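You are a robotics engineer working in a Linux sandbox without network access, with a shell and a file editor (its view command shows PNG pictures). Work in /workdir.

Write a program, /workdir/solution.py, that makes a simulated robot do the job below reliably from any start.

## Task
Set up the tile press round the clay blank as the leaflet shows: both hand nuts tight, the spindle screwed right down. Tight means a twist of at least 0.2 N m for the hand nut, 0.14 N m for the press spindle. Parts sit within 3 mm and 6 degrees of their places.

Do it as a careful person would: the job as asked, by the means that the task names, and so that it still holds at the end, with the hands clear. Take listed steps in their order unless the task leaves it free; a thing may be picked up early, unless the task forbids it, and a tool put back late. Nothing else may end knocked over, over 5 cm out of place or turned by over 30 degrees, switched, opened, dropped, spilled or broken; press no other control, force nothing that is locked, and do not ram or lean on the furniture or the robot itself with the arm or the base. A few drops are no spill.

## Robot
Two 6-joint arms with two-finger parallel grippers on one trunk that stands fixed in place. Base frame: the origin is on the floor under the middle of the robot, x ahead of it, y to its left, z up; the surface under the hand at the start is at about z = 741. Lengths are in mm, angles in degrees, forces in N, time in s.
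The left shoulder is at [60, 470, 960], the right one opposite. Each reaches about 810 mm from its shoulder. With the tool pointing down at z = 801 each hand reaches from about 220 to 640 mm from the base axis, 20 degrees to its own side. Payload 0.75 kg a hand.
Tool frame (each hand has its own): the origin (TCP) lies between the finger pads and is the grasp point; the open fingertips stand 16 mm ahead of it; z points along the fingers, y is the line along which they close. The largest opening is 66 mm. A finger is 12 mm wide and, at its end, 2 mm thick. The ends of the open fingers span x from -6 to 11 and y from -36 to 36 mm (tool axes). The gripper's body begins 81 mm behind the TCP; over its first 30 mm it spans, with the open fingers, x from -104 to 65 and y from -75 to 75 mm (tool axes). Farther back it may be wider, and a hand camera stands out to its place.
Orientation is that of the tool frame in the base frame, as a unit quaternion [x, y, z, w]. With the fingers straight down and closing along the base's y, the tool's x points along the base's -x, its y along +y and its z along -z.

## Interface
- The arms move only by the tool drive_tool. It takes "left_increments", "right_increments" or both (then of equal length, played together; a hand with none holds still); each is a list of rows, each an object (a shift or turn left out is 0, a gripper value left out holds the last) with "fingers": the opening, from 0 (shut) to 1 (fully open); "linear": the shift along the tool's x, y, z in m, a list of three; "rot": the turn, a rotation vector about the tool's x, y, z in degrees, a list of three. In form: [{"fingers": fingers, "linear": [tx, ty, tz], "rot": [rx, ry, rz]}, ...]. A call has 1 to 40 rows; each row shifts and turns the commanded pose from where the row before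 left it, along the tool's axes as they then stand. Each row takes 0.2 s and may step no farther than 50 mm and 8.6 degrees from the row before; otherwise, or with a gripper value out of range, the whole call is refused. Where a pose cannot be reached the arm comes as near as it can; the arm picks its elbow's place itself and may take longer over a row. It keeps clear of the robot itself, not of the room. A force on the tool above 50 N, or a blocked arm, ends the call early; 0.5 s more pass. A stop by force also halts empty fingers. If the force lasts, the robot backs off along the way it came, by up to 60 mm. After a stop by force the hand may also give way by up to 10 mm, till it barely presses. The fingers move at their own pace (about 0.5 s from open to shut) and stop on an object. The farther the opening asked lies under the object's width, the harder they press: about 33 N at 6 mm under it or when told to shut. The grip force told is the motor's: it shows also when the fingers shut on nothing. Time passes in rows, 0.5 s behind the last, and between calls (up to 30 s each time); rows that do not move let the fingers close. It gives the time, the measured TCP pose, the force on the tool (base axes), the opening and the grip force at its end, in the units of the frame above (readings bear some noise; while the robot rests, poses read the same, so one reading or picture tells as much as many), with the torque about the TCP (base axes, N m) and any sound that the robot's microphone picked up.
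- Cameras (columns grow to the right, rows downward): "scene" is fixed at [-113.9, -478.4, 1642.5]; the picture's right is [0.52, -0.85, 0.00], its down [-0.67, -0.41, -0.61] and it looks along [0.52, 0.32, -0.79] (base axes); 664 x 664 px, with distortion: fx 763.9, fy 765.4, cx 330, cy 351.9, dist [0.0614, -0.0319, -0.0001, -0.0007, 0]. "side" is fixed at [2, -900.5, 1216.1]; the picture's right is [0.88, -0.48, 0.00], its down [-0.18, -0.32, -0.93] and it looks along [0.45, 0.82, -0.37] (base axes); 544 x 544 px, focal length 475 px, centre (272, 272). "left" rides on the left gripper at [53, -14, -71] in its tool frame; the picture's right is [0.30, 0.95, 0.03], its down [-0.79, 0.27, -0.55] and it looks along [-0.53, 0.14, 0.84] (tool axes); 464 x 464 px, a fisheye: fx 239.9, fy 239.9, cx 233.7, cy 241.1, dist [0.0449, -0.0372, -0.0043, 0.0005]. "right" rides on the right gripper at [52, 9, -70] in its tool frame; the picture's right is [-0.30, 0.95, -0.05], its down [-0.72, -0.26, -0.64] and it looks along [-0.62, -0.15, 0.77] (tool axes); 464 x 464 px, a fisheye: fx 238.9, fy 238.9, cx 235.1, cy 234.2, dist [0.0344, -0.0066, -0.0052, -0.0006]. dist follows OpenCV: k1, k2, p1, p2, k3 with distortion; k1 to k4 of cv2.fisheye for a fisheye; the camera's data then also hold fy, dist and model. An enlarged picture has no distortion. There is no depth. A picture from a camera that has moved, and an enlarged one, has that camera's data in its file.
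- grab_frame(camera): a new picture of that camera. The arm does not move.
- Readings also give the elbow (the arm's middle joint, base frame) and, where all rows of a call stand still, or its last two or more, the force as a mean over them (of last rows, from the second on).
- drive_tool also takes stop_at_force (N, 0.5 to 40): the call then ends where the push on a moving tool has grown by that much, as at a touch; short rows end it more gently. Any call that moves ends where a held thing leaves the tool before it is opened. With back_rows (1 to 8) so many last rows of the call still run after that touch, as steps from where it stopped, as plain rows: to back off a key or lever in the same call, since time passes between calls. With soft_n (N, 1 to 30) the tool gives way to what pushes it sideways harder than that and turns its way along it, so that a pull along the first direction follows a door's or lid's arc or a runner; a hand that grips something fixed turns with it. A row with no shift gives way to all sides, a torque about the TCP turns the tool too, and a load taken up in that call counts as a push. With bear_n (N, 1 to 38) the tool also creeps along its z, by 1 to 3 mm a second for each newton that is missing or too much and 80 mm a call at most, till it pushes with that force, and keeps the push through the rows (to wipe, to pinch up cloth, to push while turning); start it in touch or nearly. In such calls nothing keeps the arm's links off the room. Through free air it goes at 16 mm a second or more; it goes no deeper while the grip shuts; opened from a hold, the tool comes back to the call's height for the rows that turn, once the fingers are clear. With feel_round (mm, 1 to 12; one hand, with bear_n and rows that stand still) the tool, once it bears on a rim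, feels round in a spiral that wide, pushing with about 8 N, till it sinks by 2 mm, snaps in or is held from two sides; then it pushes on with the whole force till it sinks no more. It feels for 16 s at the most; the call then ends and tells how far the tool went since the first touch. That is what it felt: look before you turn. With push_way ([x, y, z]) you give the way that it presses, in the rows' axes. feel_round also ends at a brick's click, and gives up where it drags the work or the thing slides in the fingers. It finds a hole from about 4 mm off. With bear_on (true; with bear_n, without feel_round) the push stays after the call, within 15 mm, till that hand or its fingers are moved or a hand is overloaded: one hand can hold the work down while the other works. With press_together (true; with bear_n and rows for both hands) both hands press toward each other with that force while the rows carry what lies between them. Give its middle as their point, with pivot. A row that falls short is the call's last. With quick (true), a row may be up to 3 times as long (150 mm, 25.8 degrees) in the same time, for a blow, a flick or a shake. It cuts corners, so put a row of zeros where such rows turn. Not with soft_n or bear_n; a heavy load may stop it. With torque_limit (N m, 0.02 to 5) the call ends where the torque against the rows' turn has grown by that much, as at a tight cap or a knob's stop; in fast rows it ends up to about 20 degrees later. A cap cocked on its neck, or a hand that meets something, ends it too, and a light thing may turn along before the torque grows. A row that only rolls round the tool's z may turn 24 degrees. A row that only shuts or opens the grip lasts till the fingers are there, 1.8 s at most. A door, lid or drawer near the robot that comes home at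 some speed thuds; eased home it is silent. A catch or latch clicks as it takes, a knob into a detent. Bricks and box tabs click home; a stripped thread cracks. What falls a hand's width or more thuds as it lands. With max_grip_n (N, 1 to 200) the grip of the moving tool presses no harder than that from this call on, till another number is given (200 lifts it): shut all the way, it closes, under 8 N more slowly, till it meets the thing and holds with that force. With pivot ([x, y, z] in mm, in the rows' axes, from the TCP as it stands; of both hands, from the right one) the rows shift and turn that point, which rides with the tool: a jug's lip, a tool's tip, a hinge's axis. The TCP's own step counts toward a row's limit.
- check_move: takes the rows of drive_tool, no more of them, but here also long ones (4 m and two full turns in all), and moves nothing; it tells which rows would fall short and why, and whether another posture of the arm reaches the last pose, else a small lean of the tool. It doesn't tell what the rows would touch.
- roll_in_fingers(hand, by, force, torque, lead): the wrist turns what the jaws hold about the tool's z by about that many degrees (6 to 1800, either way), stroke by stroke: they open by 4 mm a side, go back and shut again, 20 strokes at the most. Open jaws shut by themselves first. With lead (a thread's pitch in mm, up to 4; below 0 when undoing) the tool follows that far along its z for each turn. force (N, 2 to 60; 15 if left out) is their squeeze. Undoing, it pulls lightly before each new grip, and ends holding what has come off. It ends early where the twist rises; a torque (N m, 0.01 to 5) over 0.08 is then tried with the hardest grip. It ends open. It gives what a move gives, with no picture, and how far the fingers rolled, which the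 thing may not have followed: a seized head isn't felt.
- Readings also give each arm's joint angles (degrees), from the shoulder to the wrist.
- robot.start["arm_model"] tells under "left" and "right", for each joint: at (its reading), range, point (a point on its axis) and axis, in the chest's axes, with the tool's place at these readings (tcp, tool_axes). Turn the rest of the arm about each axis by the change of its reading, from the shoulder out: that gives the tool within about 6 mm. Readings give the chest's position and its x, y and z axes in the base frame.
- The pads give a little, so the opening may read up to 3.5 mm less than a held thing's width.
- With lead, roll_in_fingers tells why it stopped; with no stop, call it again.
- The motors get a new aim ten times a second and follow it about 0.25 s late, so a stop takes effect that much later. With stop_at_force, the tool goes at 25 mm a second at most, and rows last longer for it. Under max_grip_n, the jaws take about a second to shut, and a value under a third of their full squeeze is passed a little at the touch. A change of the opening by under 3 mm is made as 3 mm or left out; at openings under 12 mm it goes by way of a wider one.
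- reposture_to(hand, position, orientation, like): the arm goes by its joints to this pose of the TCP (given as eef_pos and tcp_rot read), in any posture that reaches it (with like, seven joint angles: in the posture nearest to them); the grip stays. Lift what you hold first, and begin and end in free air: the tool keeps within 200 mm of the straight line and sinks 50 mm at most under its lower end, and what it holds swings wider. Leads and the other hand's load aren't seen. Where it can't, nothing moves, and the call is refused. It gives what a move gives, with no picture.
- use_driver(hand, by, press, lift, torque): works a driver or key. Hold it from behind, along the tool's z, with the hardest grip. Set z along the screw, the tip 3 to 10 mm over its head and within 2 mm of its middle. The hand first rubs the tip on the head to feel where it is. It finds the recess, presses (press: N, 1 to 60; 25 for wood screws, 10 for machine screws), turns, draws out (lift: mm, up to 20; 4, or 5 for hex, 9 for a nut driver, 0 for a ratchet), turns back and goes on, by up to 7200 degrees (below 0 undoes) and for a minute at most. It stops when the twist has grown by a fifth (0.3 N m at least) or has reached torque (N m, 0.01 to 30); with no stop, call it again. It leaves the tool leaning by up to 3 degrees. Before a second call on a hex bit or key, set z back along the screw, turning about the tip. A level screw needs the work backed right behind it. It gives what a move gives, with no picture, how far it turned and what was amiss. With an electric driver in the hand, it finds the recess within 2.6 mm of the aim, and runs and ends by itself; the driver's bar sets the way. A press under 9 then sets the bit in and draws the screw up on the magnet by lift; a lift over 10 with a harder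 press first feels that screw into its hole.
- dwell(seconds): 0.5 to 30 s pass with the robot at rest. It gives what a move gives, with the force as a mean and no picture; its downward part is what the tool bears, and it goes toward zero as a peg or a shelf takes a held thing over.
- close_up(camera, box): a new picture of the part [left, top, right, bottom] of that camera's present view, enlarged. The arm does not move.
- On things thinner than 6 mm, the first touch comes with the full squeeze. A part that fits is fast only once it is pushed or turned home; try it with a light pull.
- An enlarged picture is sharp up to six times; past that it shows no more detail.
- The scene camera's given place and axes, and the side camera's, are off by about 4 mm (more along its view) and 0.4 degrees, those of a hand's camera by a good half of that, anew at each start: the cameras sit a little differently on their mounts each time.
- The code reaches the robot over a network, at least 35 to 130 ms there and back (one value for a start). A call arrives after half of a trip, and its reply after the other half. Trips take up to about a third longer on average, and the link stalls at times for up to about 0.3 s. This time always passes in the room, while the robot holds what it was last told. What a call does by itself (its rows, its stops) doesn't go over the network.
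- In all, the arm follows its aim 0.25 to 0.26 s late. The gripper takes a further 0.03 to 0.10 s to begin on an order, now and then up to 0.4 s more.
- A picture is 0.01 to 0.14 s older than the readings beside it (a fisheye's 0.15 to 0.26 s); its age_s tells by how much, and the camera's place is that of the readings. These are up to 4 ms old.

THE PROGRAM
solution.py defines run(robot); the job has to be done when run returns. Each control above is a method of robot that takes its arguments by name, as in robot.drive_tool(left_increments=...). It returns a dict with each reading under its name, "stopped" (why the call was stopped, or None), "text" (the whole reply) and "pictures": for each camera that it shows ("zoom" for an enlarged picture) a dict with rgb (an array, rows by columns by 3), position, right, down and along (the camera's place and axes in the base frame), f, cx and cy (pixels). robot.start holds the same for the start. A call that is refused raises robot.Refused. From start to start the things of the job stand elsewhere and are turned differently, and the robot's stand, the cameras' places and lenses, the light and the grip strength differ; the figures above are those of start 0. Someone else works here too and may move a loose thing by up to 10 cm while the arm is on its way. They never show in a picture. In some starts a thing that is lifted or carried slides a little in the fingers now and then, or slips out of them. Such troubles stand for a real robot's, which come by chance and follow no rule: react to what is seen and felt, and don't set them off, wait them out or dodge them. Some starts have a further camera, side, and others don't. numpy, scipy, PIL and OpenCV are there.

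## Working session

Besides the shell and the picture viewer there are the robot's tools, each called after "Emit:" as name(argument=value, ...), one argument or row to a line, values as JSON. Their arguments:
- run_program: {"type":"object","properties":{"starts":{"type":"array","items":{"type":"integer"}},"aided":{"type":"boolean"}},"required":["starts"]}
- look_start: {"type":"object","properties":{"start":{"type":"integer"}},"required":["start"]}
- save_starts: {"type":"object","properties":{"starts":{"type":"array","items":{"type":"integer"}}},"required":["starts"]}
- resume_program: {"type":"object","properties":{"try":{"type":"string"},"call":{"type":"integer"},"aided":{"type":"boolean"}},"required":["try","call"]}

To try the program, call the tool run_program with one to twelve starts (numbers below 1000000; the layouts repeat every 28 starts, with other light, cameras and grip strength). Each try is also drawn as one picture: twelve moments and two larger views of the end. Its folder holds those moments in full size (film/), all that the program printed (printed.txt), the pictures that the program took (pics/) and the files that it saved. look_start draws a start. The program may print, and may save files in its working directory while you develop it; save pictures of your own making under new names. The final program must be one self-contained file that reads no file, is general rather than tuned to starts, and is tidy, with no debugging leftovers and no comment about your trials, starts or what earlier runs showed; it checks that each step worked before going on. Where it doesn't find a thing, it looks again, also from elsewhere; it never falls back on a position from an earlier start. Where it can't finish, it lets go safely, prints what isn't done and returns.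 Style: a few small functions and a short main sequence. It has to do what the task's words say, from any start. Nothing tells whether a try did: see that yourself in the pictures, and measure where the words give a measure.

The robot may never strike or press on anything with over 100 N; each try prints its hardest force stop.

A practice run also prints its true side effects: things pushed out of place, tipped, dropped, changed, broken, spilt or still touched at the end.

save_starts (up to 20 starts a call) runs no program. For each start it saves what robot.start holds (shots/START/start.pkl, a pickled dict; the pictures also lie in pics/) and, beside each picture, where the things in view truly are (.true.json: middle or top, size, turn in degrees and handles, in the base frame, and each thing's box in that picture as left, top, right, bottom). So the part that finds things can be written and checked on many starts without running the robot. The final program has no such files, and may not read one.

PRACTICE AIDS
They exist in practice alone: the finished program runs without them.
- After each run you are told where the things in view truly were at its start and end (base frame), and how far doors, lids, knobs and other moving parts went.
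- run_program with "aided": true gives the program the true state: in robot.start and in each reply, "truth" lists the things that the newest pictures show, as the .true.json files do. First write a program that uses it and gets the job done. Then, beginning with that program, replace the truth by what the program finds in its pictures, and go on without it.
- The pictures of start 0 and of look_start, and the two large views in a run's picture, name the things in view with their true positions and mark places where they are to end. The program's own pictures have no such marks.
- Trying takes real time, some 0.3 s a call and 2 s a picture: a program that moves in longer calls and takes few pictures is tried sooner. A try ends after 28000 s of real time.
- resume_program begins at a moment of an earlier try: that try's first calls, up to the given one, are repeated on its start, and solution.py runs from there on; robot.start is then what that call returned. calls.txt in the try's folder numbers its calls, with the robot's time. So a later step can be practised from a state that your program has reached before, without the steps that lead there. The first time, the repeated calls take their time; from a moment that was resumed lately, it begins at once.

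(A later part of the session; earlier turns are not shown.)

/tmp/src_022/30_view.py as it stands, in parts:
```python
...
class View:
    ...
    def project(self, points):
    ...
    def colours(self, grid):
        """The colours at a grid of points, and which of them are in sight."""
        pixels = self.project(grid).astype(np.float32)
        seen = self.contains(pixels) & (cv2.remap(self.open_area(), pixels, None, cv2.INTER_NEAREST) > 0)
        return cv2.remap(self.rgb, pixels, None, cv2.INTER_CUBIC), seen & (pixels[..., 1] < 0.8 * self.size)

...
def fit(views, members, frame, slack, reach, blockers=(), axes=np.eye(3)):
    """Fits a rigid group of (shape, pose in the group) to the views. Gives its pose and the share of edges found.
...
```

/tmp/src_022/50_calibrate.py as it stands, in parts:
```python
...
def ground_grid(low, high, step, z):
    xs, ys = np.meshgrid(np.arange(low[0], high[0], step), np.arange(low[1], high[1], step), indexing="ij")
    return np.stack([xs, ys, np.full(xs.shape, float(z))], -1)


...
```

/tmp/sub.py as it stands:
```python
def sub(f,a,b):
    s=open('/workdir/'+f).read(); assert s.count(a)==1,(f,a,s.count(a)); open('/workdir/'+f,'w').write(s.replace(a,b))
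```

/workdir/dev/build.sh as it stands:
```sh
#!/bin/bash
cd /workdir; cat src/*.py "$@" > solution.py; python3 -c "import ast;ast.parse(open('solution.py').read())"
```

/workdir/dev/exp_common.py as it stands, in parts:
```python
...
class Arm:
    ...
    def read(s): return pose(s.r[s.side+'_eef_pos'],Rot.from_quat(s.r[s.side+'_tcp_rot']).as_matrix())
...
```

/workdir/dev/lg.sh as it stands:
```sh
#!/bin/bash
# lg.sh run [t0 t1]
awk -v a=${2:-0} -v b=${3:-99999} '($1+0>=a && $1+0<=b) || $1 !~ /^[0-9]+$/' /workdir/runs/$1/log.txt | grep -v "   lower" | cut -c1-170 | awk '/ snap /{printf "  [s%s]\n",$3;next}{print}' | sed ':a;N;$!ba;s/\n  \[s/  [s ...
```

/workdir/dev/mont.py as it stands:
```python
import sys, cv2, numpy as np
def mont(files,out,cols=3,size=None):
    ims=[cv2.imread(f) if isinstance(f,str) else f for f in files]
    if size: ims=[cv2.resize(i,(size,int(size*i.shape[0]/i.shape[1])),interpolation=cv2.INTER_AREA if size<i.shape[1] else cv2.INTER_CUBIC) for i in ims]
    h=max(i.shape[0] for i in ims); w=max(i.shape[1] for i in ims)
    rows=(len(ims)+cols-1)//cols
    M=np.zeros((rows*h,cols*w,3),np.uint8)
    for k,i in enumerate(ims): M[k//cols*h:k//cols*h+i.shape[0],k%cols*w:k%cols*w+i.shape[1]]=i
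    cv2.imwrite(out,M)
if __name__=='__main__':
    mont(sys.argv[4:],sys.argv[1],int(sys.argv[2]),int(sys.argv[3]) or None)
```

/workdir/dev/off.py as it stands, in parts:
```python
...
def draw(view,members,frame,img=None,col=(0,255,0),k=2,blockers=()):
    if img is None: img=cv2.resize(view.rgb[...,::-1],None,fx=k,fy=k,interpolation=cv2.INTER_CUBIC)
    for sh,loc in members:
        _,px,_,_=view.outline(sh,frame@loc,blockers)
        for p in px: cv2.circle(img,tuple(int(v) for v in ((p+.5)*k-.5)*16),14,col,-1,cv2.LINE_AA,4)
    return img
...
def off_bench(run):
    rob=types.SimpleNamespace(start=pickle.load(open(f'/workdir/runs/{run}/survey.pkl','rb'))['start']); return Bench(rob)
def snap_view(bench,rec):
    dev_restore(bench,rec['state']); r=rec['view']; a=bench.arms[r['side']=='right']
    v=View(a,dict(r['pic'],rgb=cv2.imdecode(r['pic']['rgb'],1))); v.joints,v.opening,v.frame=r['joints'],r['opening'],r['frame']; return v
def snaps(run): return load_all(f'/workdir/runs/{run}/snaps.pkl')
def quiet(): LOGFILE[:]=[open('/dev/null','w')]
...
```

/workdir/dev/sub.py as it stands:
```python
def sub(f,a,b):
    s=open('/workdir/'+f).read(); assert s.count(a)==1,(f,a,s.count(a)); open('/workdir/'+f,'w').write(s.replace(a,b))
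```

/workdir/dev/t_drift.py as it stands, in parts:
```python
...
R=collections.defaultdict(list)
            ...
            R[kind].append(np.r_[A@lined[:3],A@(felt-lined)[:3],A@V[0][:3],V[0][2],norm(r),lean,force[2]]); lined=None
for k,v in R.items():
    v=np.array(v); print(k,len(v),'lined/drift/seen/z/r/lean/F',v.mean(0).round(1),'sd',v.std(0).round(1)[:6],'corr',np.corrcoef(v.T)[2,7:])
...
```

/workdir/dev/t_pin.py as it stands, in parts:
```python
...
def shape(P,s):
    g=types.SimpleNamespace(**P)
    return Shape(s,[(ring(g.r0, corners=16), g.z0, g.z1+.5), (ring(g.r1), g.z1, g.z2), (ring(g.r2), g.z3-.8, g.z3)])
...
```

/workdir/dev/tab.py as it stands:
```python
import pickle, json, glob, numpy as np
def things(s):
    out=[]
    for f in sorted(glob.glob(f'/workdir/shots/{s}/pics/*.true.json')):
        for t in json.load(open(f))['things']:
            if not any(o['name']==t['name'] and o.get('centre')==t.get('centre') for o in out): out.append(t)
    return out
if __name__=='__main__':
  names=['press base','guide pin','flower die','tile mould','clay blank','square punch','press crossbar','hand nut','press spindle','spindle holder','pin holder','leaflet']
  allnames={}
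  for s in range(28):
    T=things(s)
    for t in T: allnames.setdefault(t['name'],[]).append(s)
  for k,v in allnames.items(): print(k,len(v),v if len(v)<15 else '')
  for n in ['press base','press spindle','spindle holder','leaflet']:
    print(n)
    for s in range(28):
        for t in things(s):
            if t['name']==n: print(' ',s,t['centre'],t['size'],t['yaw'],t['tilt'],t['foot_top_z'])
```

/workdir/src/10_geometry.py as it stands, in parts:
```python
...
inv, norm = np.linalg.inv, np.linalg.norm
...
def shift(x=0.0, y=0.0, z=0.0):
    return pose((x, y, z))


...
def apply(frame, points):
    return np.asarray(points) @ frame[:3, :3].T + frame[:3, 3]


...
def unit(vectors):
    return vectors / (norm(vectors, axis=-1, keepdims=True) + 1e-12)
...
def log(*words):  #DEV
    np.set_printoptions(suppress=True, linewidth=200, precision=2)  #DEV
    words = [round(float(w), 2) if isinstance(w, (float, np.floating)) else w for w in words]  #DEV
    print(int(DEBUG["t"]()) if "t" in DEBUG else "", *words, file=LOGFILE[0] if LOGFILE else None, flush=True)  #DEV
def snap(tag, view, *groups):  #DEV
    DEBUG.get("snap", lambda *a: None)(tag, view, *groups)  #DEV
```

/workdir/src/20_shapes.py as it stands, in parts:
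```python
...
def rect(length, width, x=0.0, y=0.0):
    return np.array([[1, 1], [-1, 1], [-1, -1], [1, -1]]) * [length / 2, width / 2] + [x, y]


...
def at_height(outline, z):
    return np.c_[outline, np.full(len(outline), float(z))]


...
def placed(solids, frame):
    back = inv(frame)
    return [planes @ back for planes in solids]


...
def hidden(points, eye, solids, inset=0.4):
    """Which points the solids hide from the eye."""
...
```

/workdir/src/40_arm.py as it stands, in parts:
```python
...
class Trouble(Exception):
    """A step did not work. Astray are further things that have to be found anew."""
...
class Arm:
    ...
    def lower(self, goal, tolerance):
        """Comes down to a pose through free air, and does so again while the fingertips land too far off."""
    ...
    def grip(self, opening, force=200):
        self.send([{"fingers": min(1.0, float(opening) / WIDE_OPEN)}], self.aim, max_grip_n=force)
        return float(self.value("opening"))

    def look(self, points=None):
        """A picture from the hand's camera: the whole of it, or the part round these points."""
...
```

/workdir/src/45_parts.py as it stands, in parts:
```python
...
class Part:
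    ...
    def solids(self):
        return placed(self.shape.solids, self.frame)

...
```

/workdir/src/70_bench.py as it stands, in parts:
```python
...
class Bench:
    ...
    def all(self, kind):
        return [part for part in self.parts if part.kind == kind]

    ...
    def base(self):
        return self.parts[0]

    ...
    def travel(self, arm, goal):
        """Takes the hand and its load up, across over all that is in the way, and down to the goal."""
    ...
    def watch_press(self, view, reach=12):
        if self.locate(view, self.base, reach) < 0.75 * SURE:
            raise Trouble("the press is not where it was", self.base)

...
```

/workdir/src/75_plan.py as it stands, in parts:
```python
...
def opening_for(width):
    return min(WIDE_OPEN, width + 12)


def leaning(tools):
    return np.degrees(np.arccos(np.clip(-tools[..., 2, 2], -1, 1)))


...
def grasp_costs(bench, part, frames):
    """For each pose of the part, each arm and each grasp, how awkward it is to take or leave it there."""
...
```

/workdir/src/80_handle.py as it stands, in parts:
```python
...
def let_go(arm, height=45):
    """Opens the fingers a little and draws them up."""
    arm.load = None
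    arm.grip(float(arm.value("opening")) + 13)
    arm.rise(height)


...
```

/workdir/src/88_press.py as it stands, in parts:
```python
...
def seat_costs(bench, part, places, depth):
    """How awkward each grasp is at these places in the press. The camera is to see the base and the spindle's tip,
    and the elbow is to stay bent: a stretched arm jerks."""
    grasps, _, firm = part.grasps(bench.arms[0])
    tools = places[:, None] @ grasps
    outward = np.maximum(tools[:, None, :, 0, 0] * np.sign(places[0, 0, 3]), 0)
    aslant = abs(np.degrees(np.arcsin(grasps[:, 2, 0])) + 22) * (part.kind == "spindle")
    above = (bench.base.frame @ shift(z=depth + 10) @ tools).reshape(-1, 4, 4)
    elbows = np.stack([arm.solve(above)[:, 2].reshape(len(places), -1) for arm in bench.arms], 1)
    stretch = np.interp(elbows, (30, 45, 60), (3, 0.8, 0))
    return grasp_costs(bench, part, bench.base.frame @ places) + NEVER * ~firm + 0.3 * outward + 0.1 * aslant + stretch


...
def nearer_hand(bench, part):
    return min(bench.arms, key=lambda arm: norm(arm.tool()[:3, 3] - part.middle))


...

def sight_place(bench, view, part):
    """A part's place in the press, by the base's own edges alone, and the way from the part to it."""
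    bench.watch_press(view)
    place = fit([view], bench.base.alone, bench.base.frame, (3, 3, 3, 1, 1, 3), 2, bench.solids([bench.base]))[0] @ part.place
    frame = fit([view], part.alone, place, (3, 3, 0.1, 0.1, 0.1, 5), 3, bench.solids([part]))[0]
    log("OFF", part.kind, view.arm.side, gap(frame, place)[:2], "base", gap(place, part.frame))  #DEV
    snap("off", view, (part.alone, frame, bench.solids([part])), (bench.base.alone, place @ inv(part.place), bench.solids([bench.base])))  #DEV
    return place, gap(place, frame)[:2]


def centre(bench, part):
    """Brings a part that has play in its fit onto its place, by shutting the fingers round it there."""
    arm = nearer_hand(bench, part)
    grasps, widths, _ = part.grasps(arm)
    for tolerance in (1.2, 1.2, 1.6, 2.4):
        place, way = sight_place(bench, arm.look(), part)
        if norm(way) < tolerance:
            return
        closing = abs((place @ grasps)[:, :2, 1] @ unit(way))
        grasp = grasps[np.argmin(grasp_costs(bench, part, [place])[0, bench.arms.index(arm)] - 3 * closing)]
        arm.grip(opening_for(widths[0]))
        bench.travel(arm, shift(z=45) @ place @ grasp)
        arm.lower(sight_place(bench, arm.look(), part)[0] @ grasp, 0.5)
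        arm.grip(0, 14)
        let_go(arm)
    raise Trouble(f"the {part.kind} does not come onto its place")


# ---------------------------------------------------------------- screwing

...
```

Emit:
run_program(
  starts=[174,175,165,167,176,169],
)

```text
start 174: the program ran to its end; ended at 642 s after 387 calls; force stops 0; side effects: none; picture: runs/047_start174/film.png
truly, at the start (base frame, mm): press base middle [480.0, 51.0, 795.0], turned 174.0 degrees; guide pin middle [365.0, 255.0, 763.0], turned -101.0 degrees; guide pin middle [346.0, 223.0, 763.0], turned -111.0 degrees; flower die middle [540.0, 273.0, 743.0], turned 146.0 degrees; tile mould middle [437.0, 382.0, 746.0], turned -21.0 degrees; clay blank middle [301.0, 467.0, 742.0], turned -167.0 degrees; square punch middle [648.0, -111.0, 750.0], turned 41.0 degrees; press crossbar middle [293.0, 50.0, 746.0], turned -81.0 degrees; hand nut middle [320.0, -89.0, 745.0], turned 102.0 degrees; hand nut middle [228.0, -179.0, 745.0], turned -40.0 degrees; press spindle middle [416.0, -162.0, 752.0], turned 54.0 degrees; pin holder middle [355.0, 239.0, 746.0], turned -120.0 degrees; spindle holder middle [484.0, -169.0, 756.0], turned -141.0 degrees; leaflet middle [762.0, 157.0, 874.0], turned -88.0 degrees
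truly, at the end (base frame, mm): press base middle [424.0, 125.0, 795.0], turned -130.0 degrees; guide pin middle [448.0, 152.0, 766.0], turned -141.0 degrees; guide pin middle [402.0, 98.0, 766.0], turned 39.0 degrees; flower die middle [426.0, 125.0, 764.0], turned 49.0 degrees; tile mould middle [425.0, 126.0, 775.0], turned -130.0 degrees; clay blank middle [426.0, 124.0, 775.0], turned 50.0 degrees; square punch middle [425.0, 126.0, 793.0], turned 50.0 degrees; press crossbar middle [293.0, 50.0, 746.0], turned -81.0 degrees; hand nut middle [320.0, -89.0, 745.0], turned 102.0 degrees; hand nut middle [228.0, -179.0, 745.0], turned -40.0 degrees; press spindle middle [416.0, -162.0, 752.0], turned 54.0 degrees; folded orange t-shirt middle [434.0, 675.0, 767.0]; folded orange t-shirt middle [427.0, 671.0, 747.0]; pin holder middle [354.0, 240.0, 746.0], turned -121.0 degrees
Trying again, as the punch does not go in.
The press is set up.

start 175: the program ran to its end; ended at 622 s after 380 calls; force stops 0; side effects: none; picture: runs/047_start175/film.png
truly, at the start (base frame, mm): press base middle [480.0, 13.0, 793.0], turned -88.0 degrees; guide pin middle [332.0, 142.0, 759.0], turned -80.0 degrees; guide pin middle [340.0, 103.0, 759.0], turned 2.0 degrees; flower die middle [604.0, 34.0, 738.0], turned 134.0 degrees; tile mould middle [481.0, 163.0, 741.0], turned -6.0 degrees; clay blank middle [387.0, 270.0, 737.0], turned 135.0 degrees; square punch middle [613.0, -77.0, 745.0], turned 92.0 degrees; press crossbar middle [352.0, -126.0, 741.0], turned 62.0 degrees; hand nut middle [452.0, -195.0, 739.0], turned 93.0 degrees; hand nut middle [332.0, -269.0, 739.0], turned 142.0 degrees; press spindle middle [473.0, -294.0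, 747.0], turned -133.0 degrees; pin holder middle [336.0, 122.0, 741.0], turned -79.0 degrees; spindle holder middle [553.0, -256.0, 751.0], turned -58.0 degrees
truly, at the end (base frame, mm): press base middle [486.0, 261.0, 793.0], turned -89.0 degrees; guide pin middle [485.0, 298.0, 762.0], turned -56.0 degrees; guide pin middle [486.0, 224.0, 762.0], turned 102.0 degrees; flower die middle [485.0, 260.0, 759.0], turned -89.0 degrees; tile mould middle [486.0, 261.0, 772.0], turned 91.0 degrees; clay blank middle [486.0, 259.0, 771.0], turned -179.0 degrees; square punch middle [486.0, 261.0, 790.0], turned -179.0 degrees; press crossbar middle [437.0, -132.0, 741.0], turned 62.0 degrees; hand nut middle [452.0, -195.0, 739.0], turned 93.0 degrees; hand nut middle [332.0, -269.0, 739.0], turned 142.0 degrees; press spindle middle [473.0, -294.0, 747.0], turned -133.0 degrees; folded orange t-shirt middle [435.0, 523.0, 761.0]; folded orange t-shirt middle [437.0, 515.0, 741.0]
The press is set up.

start 165: the program ran to its end; ended at 638 s after 376 calls; force stops 0; side effects: none; picture: runs/047_start165/film.png
truly, at the start (base frame, mm): press base middle [469.0, -118.0, 804.0], turned -17.0 degrees; guide pin middle [339.0, 153.0, 770.0], turned 53.0 degrees; guide pin middle [349.0, 115.0, 770.0], turned -58.0 degrees; flower die middle [661.0, 229.0, 749.0], turned 103.0 degrees; tile mould middle [546.0, 74.0, 753.0], turned -148.0 degrees; clay blank middle [406.0, 227.0, 749.0], turned 33.0 degrees; square punch middle [355.0, -246.0, 757.0], turned 171.0 degrees; press crossbar middle [325.0, -90.0, 752.0], turned 84.0 degrees; hand nut middle [292.0, -249.0, 751.0], turned 79.0 degrees; hand nut middle [436.0, -247.0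, 751.0], turned -85.0 degrees; press spindle middle [579.0, -344.0, 759.0], turned 150.0 degrees; pin holder middle [344.0, 134.0, 753.0], turned -75.0 degrees; spindle holder middle [537.0, -294.0, 763.0], turned -50.0 degrees
truly, at the end (base frame, mm): press base middle [385.0, -24.0, 804.0], turned -41.0 degrees; guide pin middle [358.0, 1.0, 773.0], turned 172.0 degrees; guide pin middle [413.0, -48.0, 773.0], turned 15.0 degrees; flower die middle [385.0, -23.0, 771.0], turned 139.0 degrees; tile mould middle [385.0, -24.0, 783.0], turned 139.0 degrees; clay blank middle [385.0, -23.0, 782.0], turned 139.0 degrees; square punch middle [385.0, -25.0, 801.0], turned 49.0 degrees; press crossbar middle [487.0, 193.0, 752.0], turned 75.0 degrees; hand nut middle [292.0, -249.0, 751.0], turned 79.0 degrees; hand nut middle [436.0, -247.0, 751.0], turned -85.0 degrees; press spindle middle [579.0, -344.0, 759.0], turned 150.0 degrees; folded orange t-shirt middle [454.0, 569.0, 773.0]; folded orange t-shirt middle [446.0, 565.0, 753.0]
Trying again, as the left arm was stopped: stopped in row 1 (left hand): the held thing left the tool; the commanded pose is now the measured one.
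The press is set up.

start 167: the program ran to its end; ended at 362 s after 233 calls; force stops 0; side effects: none; picture: runs/047_start167/film.png
truly, at the start (base frame, mm): press base middle [485.0, 206.0, 809.0], turned 67.0 degrees; guide pin middle [324.0, 218.0, 776.0], turned -112.0 degrees; guide pin middle [339.0, 182.0, 776.0], turned -175.0 degrees; flower die middle [581.0, 447.0, 755.0], turned -57.0 degrees; tile mould middle [618.0, 213.0, 758.0], turned -119.0 degrees; clay blank middle [439.0, 379.0, 754.0], turned 167.0 degrees; square punch middle [612.0, 77.0, 762.0], turned -36.0 degrees; press crossbar middle [407.0, -12.0, 758.0], turned -89.0 degrees; hand nut middle [310.0, -55.0, 756.0], turned -7.0 degrees; hand nut middle [444.0, -142.0, 756.0], turned -85.0 degrees; press spindle middle [540.0, -173.0, 764.0], turned -10.0 degrees; pin holder middle [331.0, 200.0, 758.0], turned -67.0 degrees; spindle holder middle [554.0, -97.0, 782.0], turned -145.0 degrees
truly, at the end (base frame, mm): press base middle [485.0, 206.0, 809.0], turned 67.0 degrees; guide pin middle [498.0, 240.0, 779.0], turned -127.0 degrees; guide pin middle [469.0, 173.0, 779.0], turned 19.0 degrees; flower die middle [484.0, 206.0, 776.0], turned -113.0 degrees; tile mould middle [483.0, 206.0, 788.0], turned -113.0 degrees; clay blank middle [483.0, 206.0, 788.0], turned 157.0 degrees; square punch middle [482.0, 206.0, 807.0], turned -113.0 degrees; press crossbar middle [407.0, -12.0, 758.0], turned -89.0 degrees; hand nut middle [310.0, -55.0, 756.0], turned -7.0 degrees; hand nut middle [444.0, -142.0, 756.0], turned -85.0 degrees; press spindle middle [540.0, -173.0, 764.0], turned -10.0 degrees; folded orange t-shirt middle [443.0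, 731.0, 778.0]; folded orange t-shirt middle [443.0, 723.0, 758.0]; pin holder middle [330.0, 201.0, 758.0], turned -67.0 degrees
The press is set up.

start 176: the program ran to its end; ended at 706 s after 441 calls; force stops 0; side effects: none; picture: runs/047_start176/film.png
truly, at the start (base frame, mm): press base middle [580.0, 16.0, 795.0], turned -57.0 degrees; guide pin middle [324.0, 185.0, 764.0], turned -97.0 degrees; guide pin middle [348.0, 157.0, 764.0], turned 91.0 degrees; flower die middle [560.0, 212.0, 744.0], turned -56.0 degrees; tile mould middle [577.0, 312.0, 747.0], turned 169.0 degrees; clay blank middle [338.0, -171.0, 743.0], turned 106.0 degrees; square punch middle [413.0, -99.0, 751.0], turned -124.0 degrees; press crossbar middle [385.0, 25.0, 746.0], turned -165.0 degrees; hand nut middle [439.0, 218.0, 745.0], turned -29.0 degrees; hand nut middle [396.0, -182.0, 745.0], turned 16.0 degrees; press spindle middle [475.0, -221.0, 752.0], turned 72.0 degrees; pin holder middle [336.0, 171.0, 747.0], turned -50.0 degrees; folded orange t-shirt middle [421.0, 601.0, 767.0]; folded orange t-shirt middle [424.0, 593.0, 747.0]
truly, at the end (base frame, mm): press base middle [431.0, 237.0, 795.0], turned -59.0 degrees; guide pin middle [413.0, 266.0, 767.0], turned -160.0 degrees; guide pin middle [449.0, 205.0, 767.0], turned -48.0 degrees; flower die middle [431.0, 236.0, 764.0], turned 121.0 degrees; tile mould middle [431.0, 235.0, 776.0], turned 121.0 degrees; clay blank middle [430.0, 236.0, 775.0], turned -59.0 degrees; square punch middle [430.0, 235.0, 793.0], turned -60.0 degrees; press crossbar middle [385.0, 25.0, 746.0], turned -165.0 degrees; hand nut middle [310.0, 104.0, 745.0], turned -97.0 degrees;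 hand nut middle [396.0, -182.0, 745.0], turned 16.0 degrees; press spindle middle [475.0, -221.0, 752.0], turned 72.0 degrees; folded orange t-shirt middle [421.0, 601.0, 767.0]; folded orange t-shirt middle [424.0, 593.0, 747.0]
Trying again, as something has been moved where the clay is to go.
The press is set up.

start 169: the program ran to its end; ended at 479 s after 300 calls; force stops 0; side effects: none; picture: runs/047_start169/film.png
truly, at the start (base frame, mm): press base middle [492.0, 138.0, 806.0], turned -41.0 degrees; guide pin middle [290.0, 263.0, 773.0], turned 55.0 degrees; guide pin middle [298.0, 226.0, 773.0], turned -46.0 degrees; flower die middle [365.0, 464.0, 753.0], turned -167.0 degrees; tile mould middle [476.0, 347.0, 756.0], turned -17.0 degrees; clay blank middle [360.0, 368.0, 752.0], turned -114.0 degrees; square punch middle [503.0, -29.0, 760.0], turned 32.0 degrees; press crossbar middle [321.0, 99.0, 756.0], turned -77.0 degrees; hand nut middle [336.0, -95.0, 754.0], turned -5.0 degrees; hand nut middle [354.0, -140.0, 754.0], turned -66.0 degrees; press spindle middle [417.0, -135.0, 762.0], turned 164.0 degrees; spindle holder middle [551.0, -127.0, 766.0], turned -71.0 degrees; pin holder middle [294.0, 245.0, 756.0], turned -78.0 degrees; folded orange t-shirt middle [413.0, 669.0, 777.0]; folded orange t-shirt middle [405.0, 667.0, 757.0]; leaflet middle [780.0, 88.0, 887.0], turned -72.0 degrees
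truly, at the end (base frame, mm): press base middle [422.0, 237.0, 806.0], turned -51.0 degrees; guide pin middle [398.0, 265.0, 776.0], turned -65.0 degrees; guide pin middle [444.0, 210.0, 776.0], turned 7.0 degrees; flower die middle [421.0, 237.0, 774.0], turned 129.0 degrees; tile mould middle [420.0, 237.0, 785.0], turned -51.0 degrees; clay blank middle [421.0, 236.0, 785.0], turned 129.0 degrees; square punch middle [419.0, 238.0, 803.0], turned -51.0 degrees; press crossbar middle [321.0, 99.0, 756.0], turned -77.0 degrees; hand nut middle [336.0, -95.0, 754.0], turned -5.0 degrees; hand nut middle [354.0, -140.0, 754.0], turned -66.0 degrees; press spindle middle [417.0, -135.0, 762.0], turned 164.0 degrees; folded orange t-shirt middle [413.0, 669.0, 777.0]; folded orange t-shirt middle [405.0, 667.0, 757.0]; pin holder middle [293.0, 246.0, 756.0], turned -77.0 degrees
Trying again, as the left arm was stopped: stopped in row 6 (left hand): the held thing left the tool; the commanded pose is now the measured one.
Trying again, as the left arm was stopped: stopped in row 7 (left hand): the held thing left the tool; the commanded pose is now the measured one.
Trying again, as the left arm was stopped: stopped in row 7 (left hand): the held thing left the tool; the commanded pose is now the measured one.
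The press is set up.
```

```bash
cd /workdir && for s in 167 169 176 174 175 165; do echo == $s; awk '/MARK step 5/{f=1} f&&/hold punch/{g=1} g' runs/047_start$s/log.txt | awk '/ snap /{printf " [s%s]",$3;next}{printf "\n%s",$0}' | tr -s ' ' | grep -v "lower\|plan\|locate punch\|pick\|gripped\|hold\|locate base" | cut -c1-150 | tail -14; echo; done
```

```text
== 167

344 lined 4.83 [-0.37 1.22 10.3 -0.08 -0.03 -0.14] [0.8 0.1 0.4]
346 felt {'seconds': np.float64(1.971446153846154)} [-0.85 1.17 -1.31 -0.01 0.23 -0.05] [-1.6 1.2 5. ] 
348 seen [-1.18 0.76 -1.83 -0.04 0.33 0.05]
352 mounted punch 0.64 [-1.07 0.02 1.73 0.95 -1.14 -0.42] [s52]
352 OFF punch left [-0.87 -0.53] base [ 0.36 0.54 0.05 -0.26 0.1 0.08] [s54]

== 169

462 lined 4.72 [ 0.47 0.71 10.9 -0.06 -0.11 -0.11] [ 0.7 -0.2 0.4]
464 felt {'seconds': np.float64(1.9629472000000001)} [-1.39 0.65 -0.65 0.17 0.39 0.14] [0.1 0.2 6.6] 
466 seen [-1.48 0.58 -1. 0.33 0.32 0.06]
469 mounted punch 0.64 [-1.4 -0.53 4.67 0.75 0.7 -0.08] [s69]
469 OFF punch left [-0.81 -0.16] base [ 0.36 -0.07 -0.03 0.15 -0.01 -0.08] [s71]

== 176

686 lined 4.6 [ 1.41 -0.07 11.32 -0.13 -0.14 0.26] [0. 0.2 1.1]
689 felt {'seconds': np.float64(1.9538525624615386)} [-1.66 -0.4 -1.36 -0.24 0.54 0.25] [-0.9 0. 6.4] 
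690 seen [-1.2 -0.04 -1.3 -0.43 0.61 0.2 ]
694 mounted punch 0.78 [ 0.05 -0.22 4.56 0.34 -1.79 -0.17] [s79]
694 OFF punch left [ 0.15 -0.14] base [-0.08 0.31 -0.16 -0.15 -0.05 0.03] [s81]

== 174
481 felt {'feel_round': 4} [ 3.28 -3.56 4.37 0.59 -0.88 -1.85] [-4.5 -5.8 7.6] the right tool went : [5.3, 1.5, 0.4]
482 seen [ 3.49 -3.82 4.38 0.74 -0.74 -2.15]
489 lined 4.61 [ 2.36 0.38 10.42 -0.01 0.12 -0.18] [-2.7 -4.5 0.6]
491 felt {'seconds': np.float64(1.9548706461538463)} [ 6.63 1.49 5.59 0.45 -0.81 -0.14] [-3. -5.6 6.4] 
492 seen [ 6.76 1.82 5.72 0.33 -0.85 -0.03]
505 felt {'feel_round': 4} [14.09 -1.39 3.77 -0.23 -0.24 -2.93] [-1.7 -0.6 2.8] the right tool went : [7.1, 4.0, -1.9] / row 1 (right hand): SANK
506 seen [12.67 -1.27 3.72 -0.37 -0.02 -3.46]
508 TROUBLE the punch does not go in
541 search punch 170 [ 0.06 0.75 34.99 0.44 123.04 0.46 0.05 0.68 0.07 0.01] [s67]
624 lined 4.61 [-0.13 -0.1 10.46 -0.2 -0.02 -0.06] [ 0.4 -1. 0.1]
626 felt {'seconds': np.float64(1.9548706461538463)} [ 0.38 -1.67 -0.82 -0.44 -0.09 -0.14] [-1.3 1.7 8.8] 
627 seen [ 1.1 -1.19 -1.2 -0.29 0.15 0.16]
631 mounted punch 0.7 [ 0.72 -0. 3.06 1.16 0.01 1. ] [s80]
631 OFF punch left [0.39 1.13] base [-1.38 -0.39 -1.4 0.16 -0.11 0.28] [s82]

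== 175

583 lined 4.87 [-0.12 1.04 10.49 -0.16 0.04 -0.08] [ 0.9 -0.6 0.9]
585 felt {'seconds': np.float64(1.9747692307692308)} [-0.9 -0.51 -1.4 -0.47 0.21 -0.14] [0.5 0.2 6.5] 
586 seen [-0.96 -0.67 -1.26 -0.78 0.27 -0.08]
590 mounted punch 0.6 [ 0.4 -1.37 0.67 -1.02 1.4 0.1 ] [s70]
590 OFF punch left [ 0.74 -1.45] base [-0. 0.4 0.42 -0.11 0.05 0.1 ] [s72]
596 OFF punch left [ 0.37 -1.7 ] base [-0.66 0.89 0.96 -0.44 -0.28 -0.14] [s74]
612 OFF punch left [-0.47 -0.73] base [-0.21 0.51 0.69 -0.18 -0.13 -0.05] [s76]

== 165

591 lined 4.84 [ 0.37 0.81 12.02 -0.18 -0.13 0.05] [1.2 0.3 0.9]
594 felt {'seconds': np.float64(1.9725538461538463)} [ 1.03 -0.57 -1.04 -0.54 -0.22 0.2 ] [-1.6 -1.9 5.2] 
595 seen [ 0.48 -0.63 -0.83 -0.81 -0.34 0.33]
599 mounted punch 0.6 [-0. 0.73 0.28 -0.06 -0.2 -1.16] [s71]
599 OFF punch right [0.04 2.26] base [-0. -1.27 1.44 0.02 0.23 -0.86] [s73]
610 OFF punch right [0.19 1.27] base [ 0.06 -1.04 0.06 0.27 -0.05 -0.2 ] [s75]
626 OFF punch right [-0.17 -0.31] base [-0.06 -0.31 -0.52 0.27 -0.02 -0.01] [s77]
```

```bash
cd /workdir && cat > dev/t_punch.py <<'E'
exec(open('/workdir/dev/off.py').read())
quiet(); ims=[]
for a in sys.argv[1:]:
    run,n=a.split(':'); b=off_bench(run); rec=[r for r in snaps(run) if r['n']==int(n)][0]; v=snap_view(b,rec); p=b.all('punch')[0]
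    bf,_=fit([v],b.base.alone,b.base.frame,(3,3,3,1,1,3),2,b.solids([b.base]))
    img=draw(v,b.base.alone,bf,k=3,col=(255,0,255),blockers=b.solids([b.base]))
    draw(v,p.alone,bf@p.place,img,k=3,blockers=b.solids([p]))
    m=b.all('mould')[0]; draw(v,m.alone,bf@m.place,img,k=3,col=(0,255,255),blockers=b.solids([m]))
    c=(v.project(p.middle)[0]*3).astype(int); img=np.pad(img,((400,400),(400,400),(0,0))); ims.append(img[c[1]+100:c[1]+700,c[0]:c[0]+800])
cv2.imwrite('/tmp/m.png',np.vstack([np.hstack(ims[i:i+2]) for i in range(0,len(ims),2)]))
E
python3 dev/t_punch.py 047_start167:54 047_start169:71 047_start176:81 047_start175:76
```

```text
(no output)
```

View /tmp/m.png

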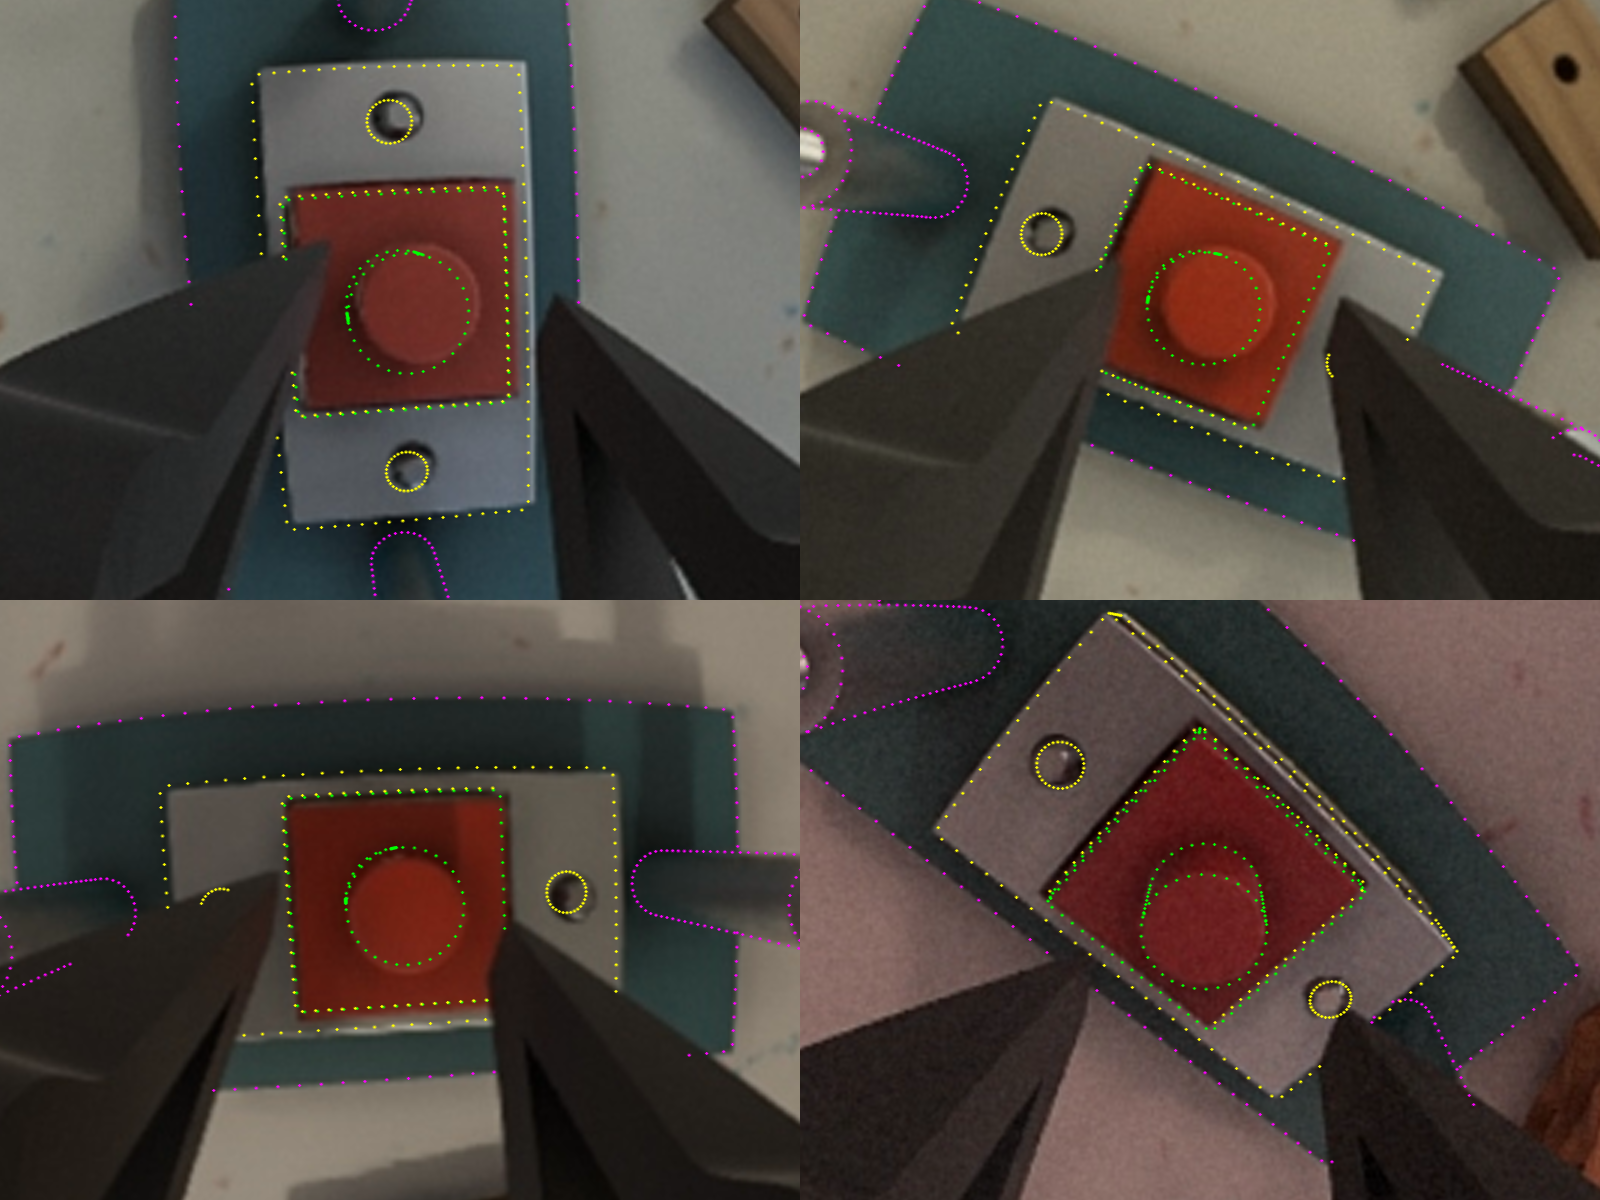

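```bash
cd /workdir && cat > dev/t_red.py <<'E'
exec(open('/workdir/dev/off.py').read())
quiet()
def red_offset(view, part, place):
    grid = apply(place, ground_grid((-32, -32), (32, 32), 0.25, 5 * part.scale))
    rgb, seen = view.colours(grid)
    red = np.log((rgb[..., 0] + 30.0) / (rgb[..., 1] + 30.0))
    covered = hidden(grid.reshape(-1, 3), view.eye, placed(part.shape.solids, place), 0).reshape(red.shape)
    red = np.tanh(6 * (red - (np.median(red[seen & covered]) + np.median(red[seen & ~covered])) / 2)) * seen
    match = cv2.matchTemplate(np.float32(red), np.float32(covered[20:-20, 20:-20]), cv2.TM_CCORR)
    return place[:2, :2] @ (np.array(np.unravel_index(match.argmax(), match.shape)) - 20) * 0.25
T={'047':{167:(-3,0),169:(-3,1),176:(-1,-2),175:(0,0),174:(1,1),165:(0,-1)},'044':{152:(2,0),153:(1,-1),154:(1,1),155:(0,0),156:(2,1),157:(1,0),158:(1,-1),159:(0,0),160:(-1,-1)}}
E=[]
for pre in T:
  for s,t in T[pre].items():
    run=f'{pre}_start{s}'; b=off_bench(run); S=snaps(run); out=[]
    recs=[r for r in S if r['tag']=='off'] or [[r for r in S if r['tag']=='mounted' and any(k=='punch' and pl is not None for k,f,pl in r['state']['parts'])][0]]
    for rec in recs:
        v=snap_view(b,rec); p=b.all('punch')[0]
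        bf,_=fit([v],b.base.alone,b.base.frame,(3,3,3,1,1,3),2,b.solids([b.base])); out.append(red_offset(v,p,bf@p.place))
    print(run,t,*[o.round(1) for o in out]); E.append(out[-1]-t)
print(np.mean(E,0),np.std(E,0))
E
python3 dev/t_red.py; dev/lg.sh 047_start174 420 482 | grep "plan\|lined\|felt\|seen\|mounted\|hold" | cut -c1-150
```

```text
047_start167 (-3, 0) [-2.5 -0.9]
047_start169 (-3, 1) [-2.7  0.1]
047_start176 (-1, -2) [-1.1 -1.5]
047_start175 (0, 0) [ 1.3 -1.5] [ 0. -2.] [-1. -1.]
047_start174 (1, 1) [0.8 1. ]
047_start165 (0, -1) [-0.4  3. ] [0.9 1.8] [ 0.7 -0.3]
044_start152 (2, 0) [1.8 0.8]
044_start153 (1, -1) [ 0.7 -0.9]
044_start154 (1, 1) [1. 1.]
044_start155 (0, 0) [ 0.4 -0.9]
044_start156 (2, 1) [1.  1.7]
044_start157 (1, 0) [ 0.5 -0.5]
044_start158 (1, -1) [ 0.3 -0.1]
044_start159 (0, 0) [ 0.3 -0.5]
044_start160 (-1, -1) [-1.  -0.8]
[-0.11 -0.05] [0.51 0.66]
425 hold punch 0.49 [ 0.24 -0.2 -0.29 0.33 -0.2 0.02] 0.63 [ 1.45 -0.17 -1.63 0.12 4.26 -0.05] [s51]
430 lined 4.61 [-0.75 0.25 9.83 0.24 0. 0.08] [-2. -5.2 0.8]
432 felt {'seconds': np.float64(1.9548706461538463)} [ 2.25 0.2 2.19 0.15 -0.55 0.22] [-2.1 -4.8 4.4] 
433 seen [ 2.06 0.33 2.77 0.03 -0.45 0.31]
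436 hold punch 0.61 [-0. -0.04 0.05 -0.29 0.08 -0.28] 0.61 [-0. -0.04 0.05 -0.29 0.08 -0.28] [s54]
441 lined 4.61 [-0.45 0.44 11.27 0.02 0. 0.06] [-1.5 -3.4 -0.2]
444 felt {'seconds': np.float64(1.9548706461538463)} [ 1.97 0.94 3.83 0.12 -0.48 0.12] [-2.5 -4.4 4.2] 
445 seen [ 2.09 0.3 3.84 0.19 -0.28 -0.13]
448 hold punch 0.59 [-0. -0.02 0.02 -0.08 0.05 -0.09] 0.59 [-0. -0.02 0.02 -0.08 0.05 -0.09] [s57]
460 lined 4.61 [-2.79 -0.12 12.94 -0. -0.14 -0.01] [0.6 1.9 1. ]
463 felt {'seconds': np.float64(1.9548706461538463)} [-2.21 -0.35 4. -0.01 -0.35 -0.01] [-4.5 -8.6 6.7] 
464 seen [-1.77 -0.46 3.86 0.11 -0.33 0.09]
481 felt {'feel_round': 4} [ 3.28 -3.56 4.37 0.59 -0.88 -1.85] [-4.5 -5.8 7.6] the right tool went : [5.3, 1.5, 0.4]
482 seen [ 3.49 -3.82 4.38 0.74 -0.74 -2.15]
```

```bash
cd /workdir && python3 - <<'E'
exec(open('dev/sub.py').read())
s=open('src/88_press.py').read()
a=s.index('def sight_place'); b=s.index('# ---------------------------------------------------------------- screwing')
s=s[:a]+'''def true_place(bench, view, part):
    """A part's place in the press, by the base's own edges alone."""
    bench.watch_press(view)
    return fit([view], bench.base.alone, bench.base.frame, (3, 3, 3, 1, 1, 3), 2, bench.solids([bench.base]))[0] @ part.place


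def red_offset(view, punch, place):
    """How far the red of the punch, at the height of the mould's rim, is seen to be off this place."""
    grid = apply(place, ground_grid((-32, -32), (32, 32), 0.25, 5 * punch.scale))
    rgb, seen = view.colours(grid)
    red = np.log((rgb[..., 0] + 30.0) / (rgb[..., 1] + 30.0))
    covered = hidden(grid.reshape(-1, 3), view.eye, placed(punch.shape.solids, place), 0).reshape(red.shape)
    red = np.tanh(6 * red - 3 * np.median(red[seen & covered]) - 3 * np.median(red[seen & ~covered])) * seen
    match = cv2.matchTemplate(np.float32(red), np.float32(covered[20:-20, 20:-20]), cv2.TM_CCORR)
    return place[:2, :2] @ np.subtract(np.unravel_index(match.argmax(), match.shape), 20) * 0.25


def centre_punch(bench, punch):
    """Brings the punch, which has play with the mould, onto the middle by shutting the fingers round it there."""
    arm = nearer_hand(bench, punch)
    grasps, widths, _ = punch.grasps(arm)
    for tolerance in (1.3, 1.5, 1.8, 2.4):
        view = arm.look()
        off = red_offset(view, punch, true_place(bench, view, punch))
        log("OFF", arm.side, off)  #DEV
        snap("off", view, (punch.alone, punch.frame, bench.solids([punch])))  #DEV
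        if norm(off) < tolerance:
            return
        costs = grasp_costs(bench, punch, [punch.frame])[0] - 3 * abs((punch.frame @ grasps)[:, :2, 1] @ unit(off))
        side, number = np.unravel_index(costs.argmin(), costs.shape)
        arm = bench.arms[side]
        arm.grip(opening_for(widths[number]))
        bench.travel(arm, shift(z=45) @ punch.frame @ grasps[number])
        arm.lower(true_place(bench, arm.look(), punch) @ grasps[number], 0.5)
        arm.grip(0, 14)
        let_go(arm)
    raise Trouble("the punch does not come onto the middle")


'''+s[b:]
open('src/88_press.py','w').write(s)
sub('src/90_main.py','centre(bench, part)','centre_punch(bench, part)')
t=open('dev/t_drift.py').read()
t=t[:t.index('for k,v in R.items()')]+'''
for k in('punch','nut','pin','die','mould','crossbar','spindle'):
    v=np.array(R[k]); o=[]
    for lo,hi in((0,480),(480,540),(540,600),(600,900)):
        w=v[(v[:,7]>=lo)&(v[:,7]<hi)]
        if len(w): o.append(f'r<{hi}: n{len(w)} d{w[:,2].mean():.1f}+-{w[:,2].std():.1f} in{(w[:,6]<1.6).mean():.2f} lean{w[:,8].mean():.0f}')
    print(k,' | '.join(o))
'''
open('dev/t_drift2.py','w').write(t)
E
python3 dev/t_drift2.py 04
```

```text
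punch r<480: n21 d1.7+-0.6 in0.95 lean14 | r<540: n21 d1.7+-0.8 in0.90 lean11 | r<600: n7 d1.7+-0.9 in1.00 lean10 | r<900: n6 d2.6+-1.2 in0.33 lean38
nut r<480: n33 d1.0+-1.0 in0.42 lean10 | r<540: n51 d0.5+-0.8 in0.57 lean8 | r<600: n6 d0.6+-1.4 in0.50 lean12 | r<900: n12 d1.1+-1.0 in0.58 lean28
pin r<480: n40 d0.9+-0.8 in0.85 lean14 | r<540: n48 d0.8+-0.7 in0.94 lean12 | r<600: n11 d1.2+-0.5 in0.82 lean13 | r<900: n3 d2.2+-0.4 in1.00 lean23
die r<480: n23 d0.8+-0.6 in0.91 lean5 | r<540: n22 d1.0+-0.6 in1.00 lean3 | r<600: n6 d0.8+-0.9 in0.83 lean6
mould r<480: n22 d1.2+-0.8 in1.00 lean4 | r<540: n22 d1.5+-0.7 in1.00 lean2 | r<600: n7 d1.4+-0.8 in0.86 lean13
crossbar r<480: n19 d0.2+-0.7 in0.79 lean7 | r<540: n21 d0.6+-1.1 in0.67 lean11 | r<600: n6 d1.2+-0.9 in0.67 lean21
spindle r<480: n19 d1.0+-1.3 in1.00 lean25 | r<540: n18 d0.7+-0.8 in1.00 lean25 | r<600: n6 d1.9+-0.8 in1.00 lean25 | r<900: n1 d1.3+-0.0 in1.00 lean30
```

```bash
cd /workdir && python3 - <<'E'
exec(open('dev/sub.py').read())
sub('src/88_press.py','''    and the elbow is to stay bent: a stretched arm jerks."""''','''    the punch wants an upright hand, and the elbow is to stay bent: a stretched arm jerks."""''')
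sub('src/88_press.py','''* (part.kind == "spindle")
''','''* (part.kind == "spindle")
    aslant += np.maximum(leaning(grasps) - 22, 0) * (part.kind == "punch")
''')
E
cat > dev/t_clay.py <<'E'
exec(open('/workdir/dev/off.py').read())
quiet(); ims=[]
T={'047':{167:(-2,0),169:(-1,-1),176:(-1,-1),175:(0,-2),174:(2,-1),165:(0,1)},'044':{152:(0,-1),153:(0,1),154:(1,0),155:(0,-1),156:(2,0),157:(2,-1),158:(1,0),159:(1,0),160:(-1,0)}}
for pre in T:
  for s,t in T[pre].items():
    run=f'{pre}_start{s}'; b=off_bench(run); S=snaps(run)
    rec=[r for r in S if r['tag']=='mounted' and any(k=='clay' and pl is not None for k,f,pl in r['state']['parts'])][0]
    v=snap_view(b,rec); p=b.all('clay')[0]
    bf,_=fit([v],b.base.alone,b.base.frame,(3,3,3,1,1,3),2,b.solids([b.base])); pl=bf@p.place
    c=apply(pl,Z*11*b.scale); grid=c+ground_grid((-38,-38),(38,38),.25,0)
    im=v.colours(grid)[0][...,::-1].astype(float); im=np.uint8(np.clip(im*130/im.mean(),0,255)).copy()
    for off,col in((np.zeros(2),(0,255,0)),):
        for q in apply(pl,at_height(rect(43,43)*b.scale,11*b.scale)): cv2.drawMarker(im,tuple(int(round(x)) for x in ((q-c)[:2]+off+38)[::-1]*4),col,0,24,1)
    cv2.putText(im,f'{s} down{t[0]} right{t[1]}',(4,14),0,.5,(0,255,255),1); ims.append(im)
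cv2.imwrite('/tmp/m.png',np.vstack([np.hstack(ims[i:i+5]) for i in range(0,15,5)]))
E
python3 dev/t_clay.py
```

```text
(no output)
```

View /tmp/m.png

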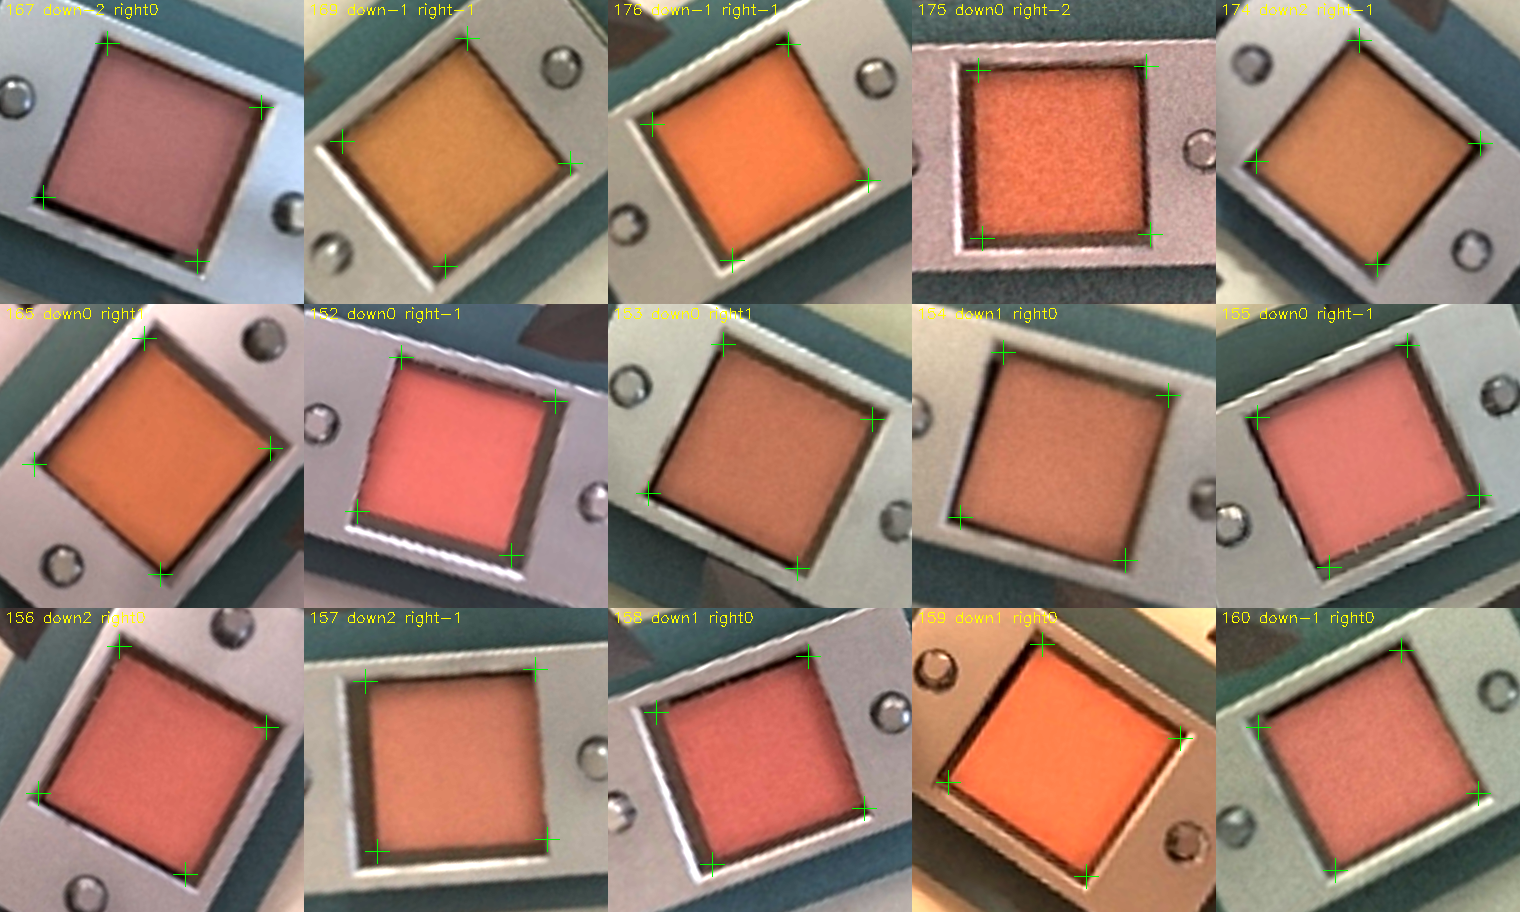

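```bash
cd /workdir && dev/final.sh && dev/build.sh dev/hooks.py
```

```text
1896 lines; longest 130
leftovers []
unused set()
undefined set()
long calibrate_arms 26
unused in visible {'eye', 'blockers'}
```

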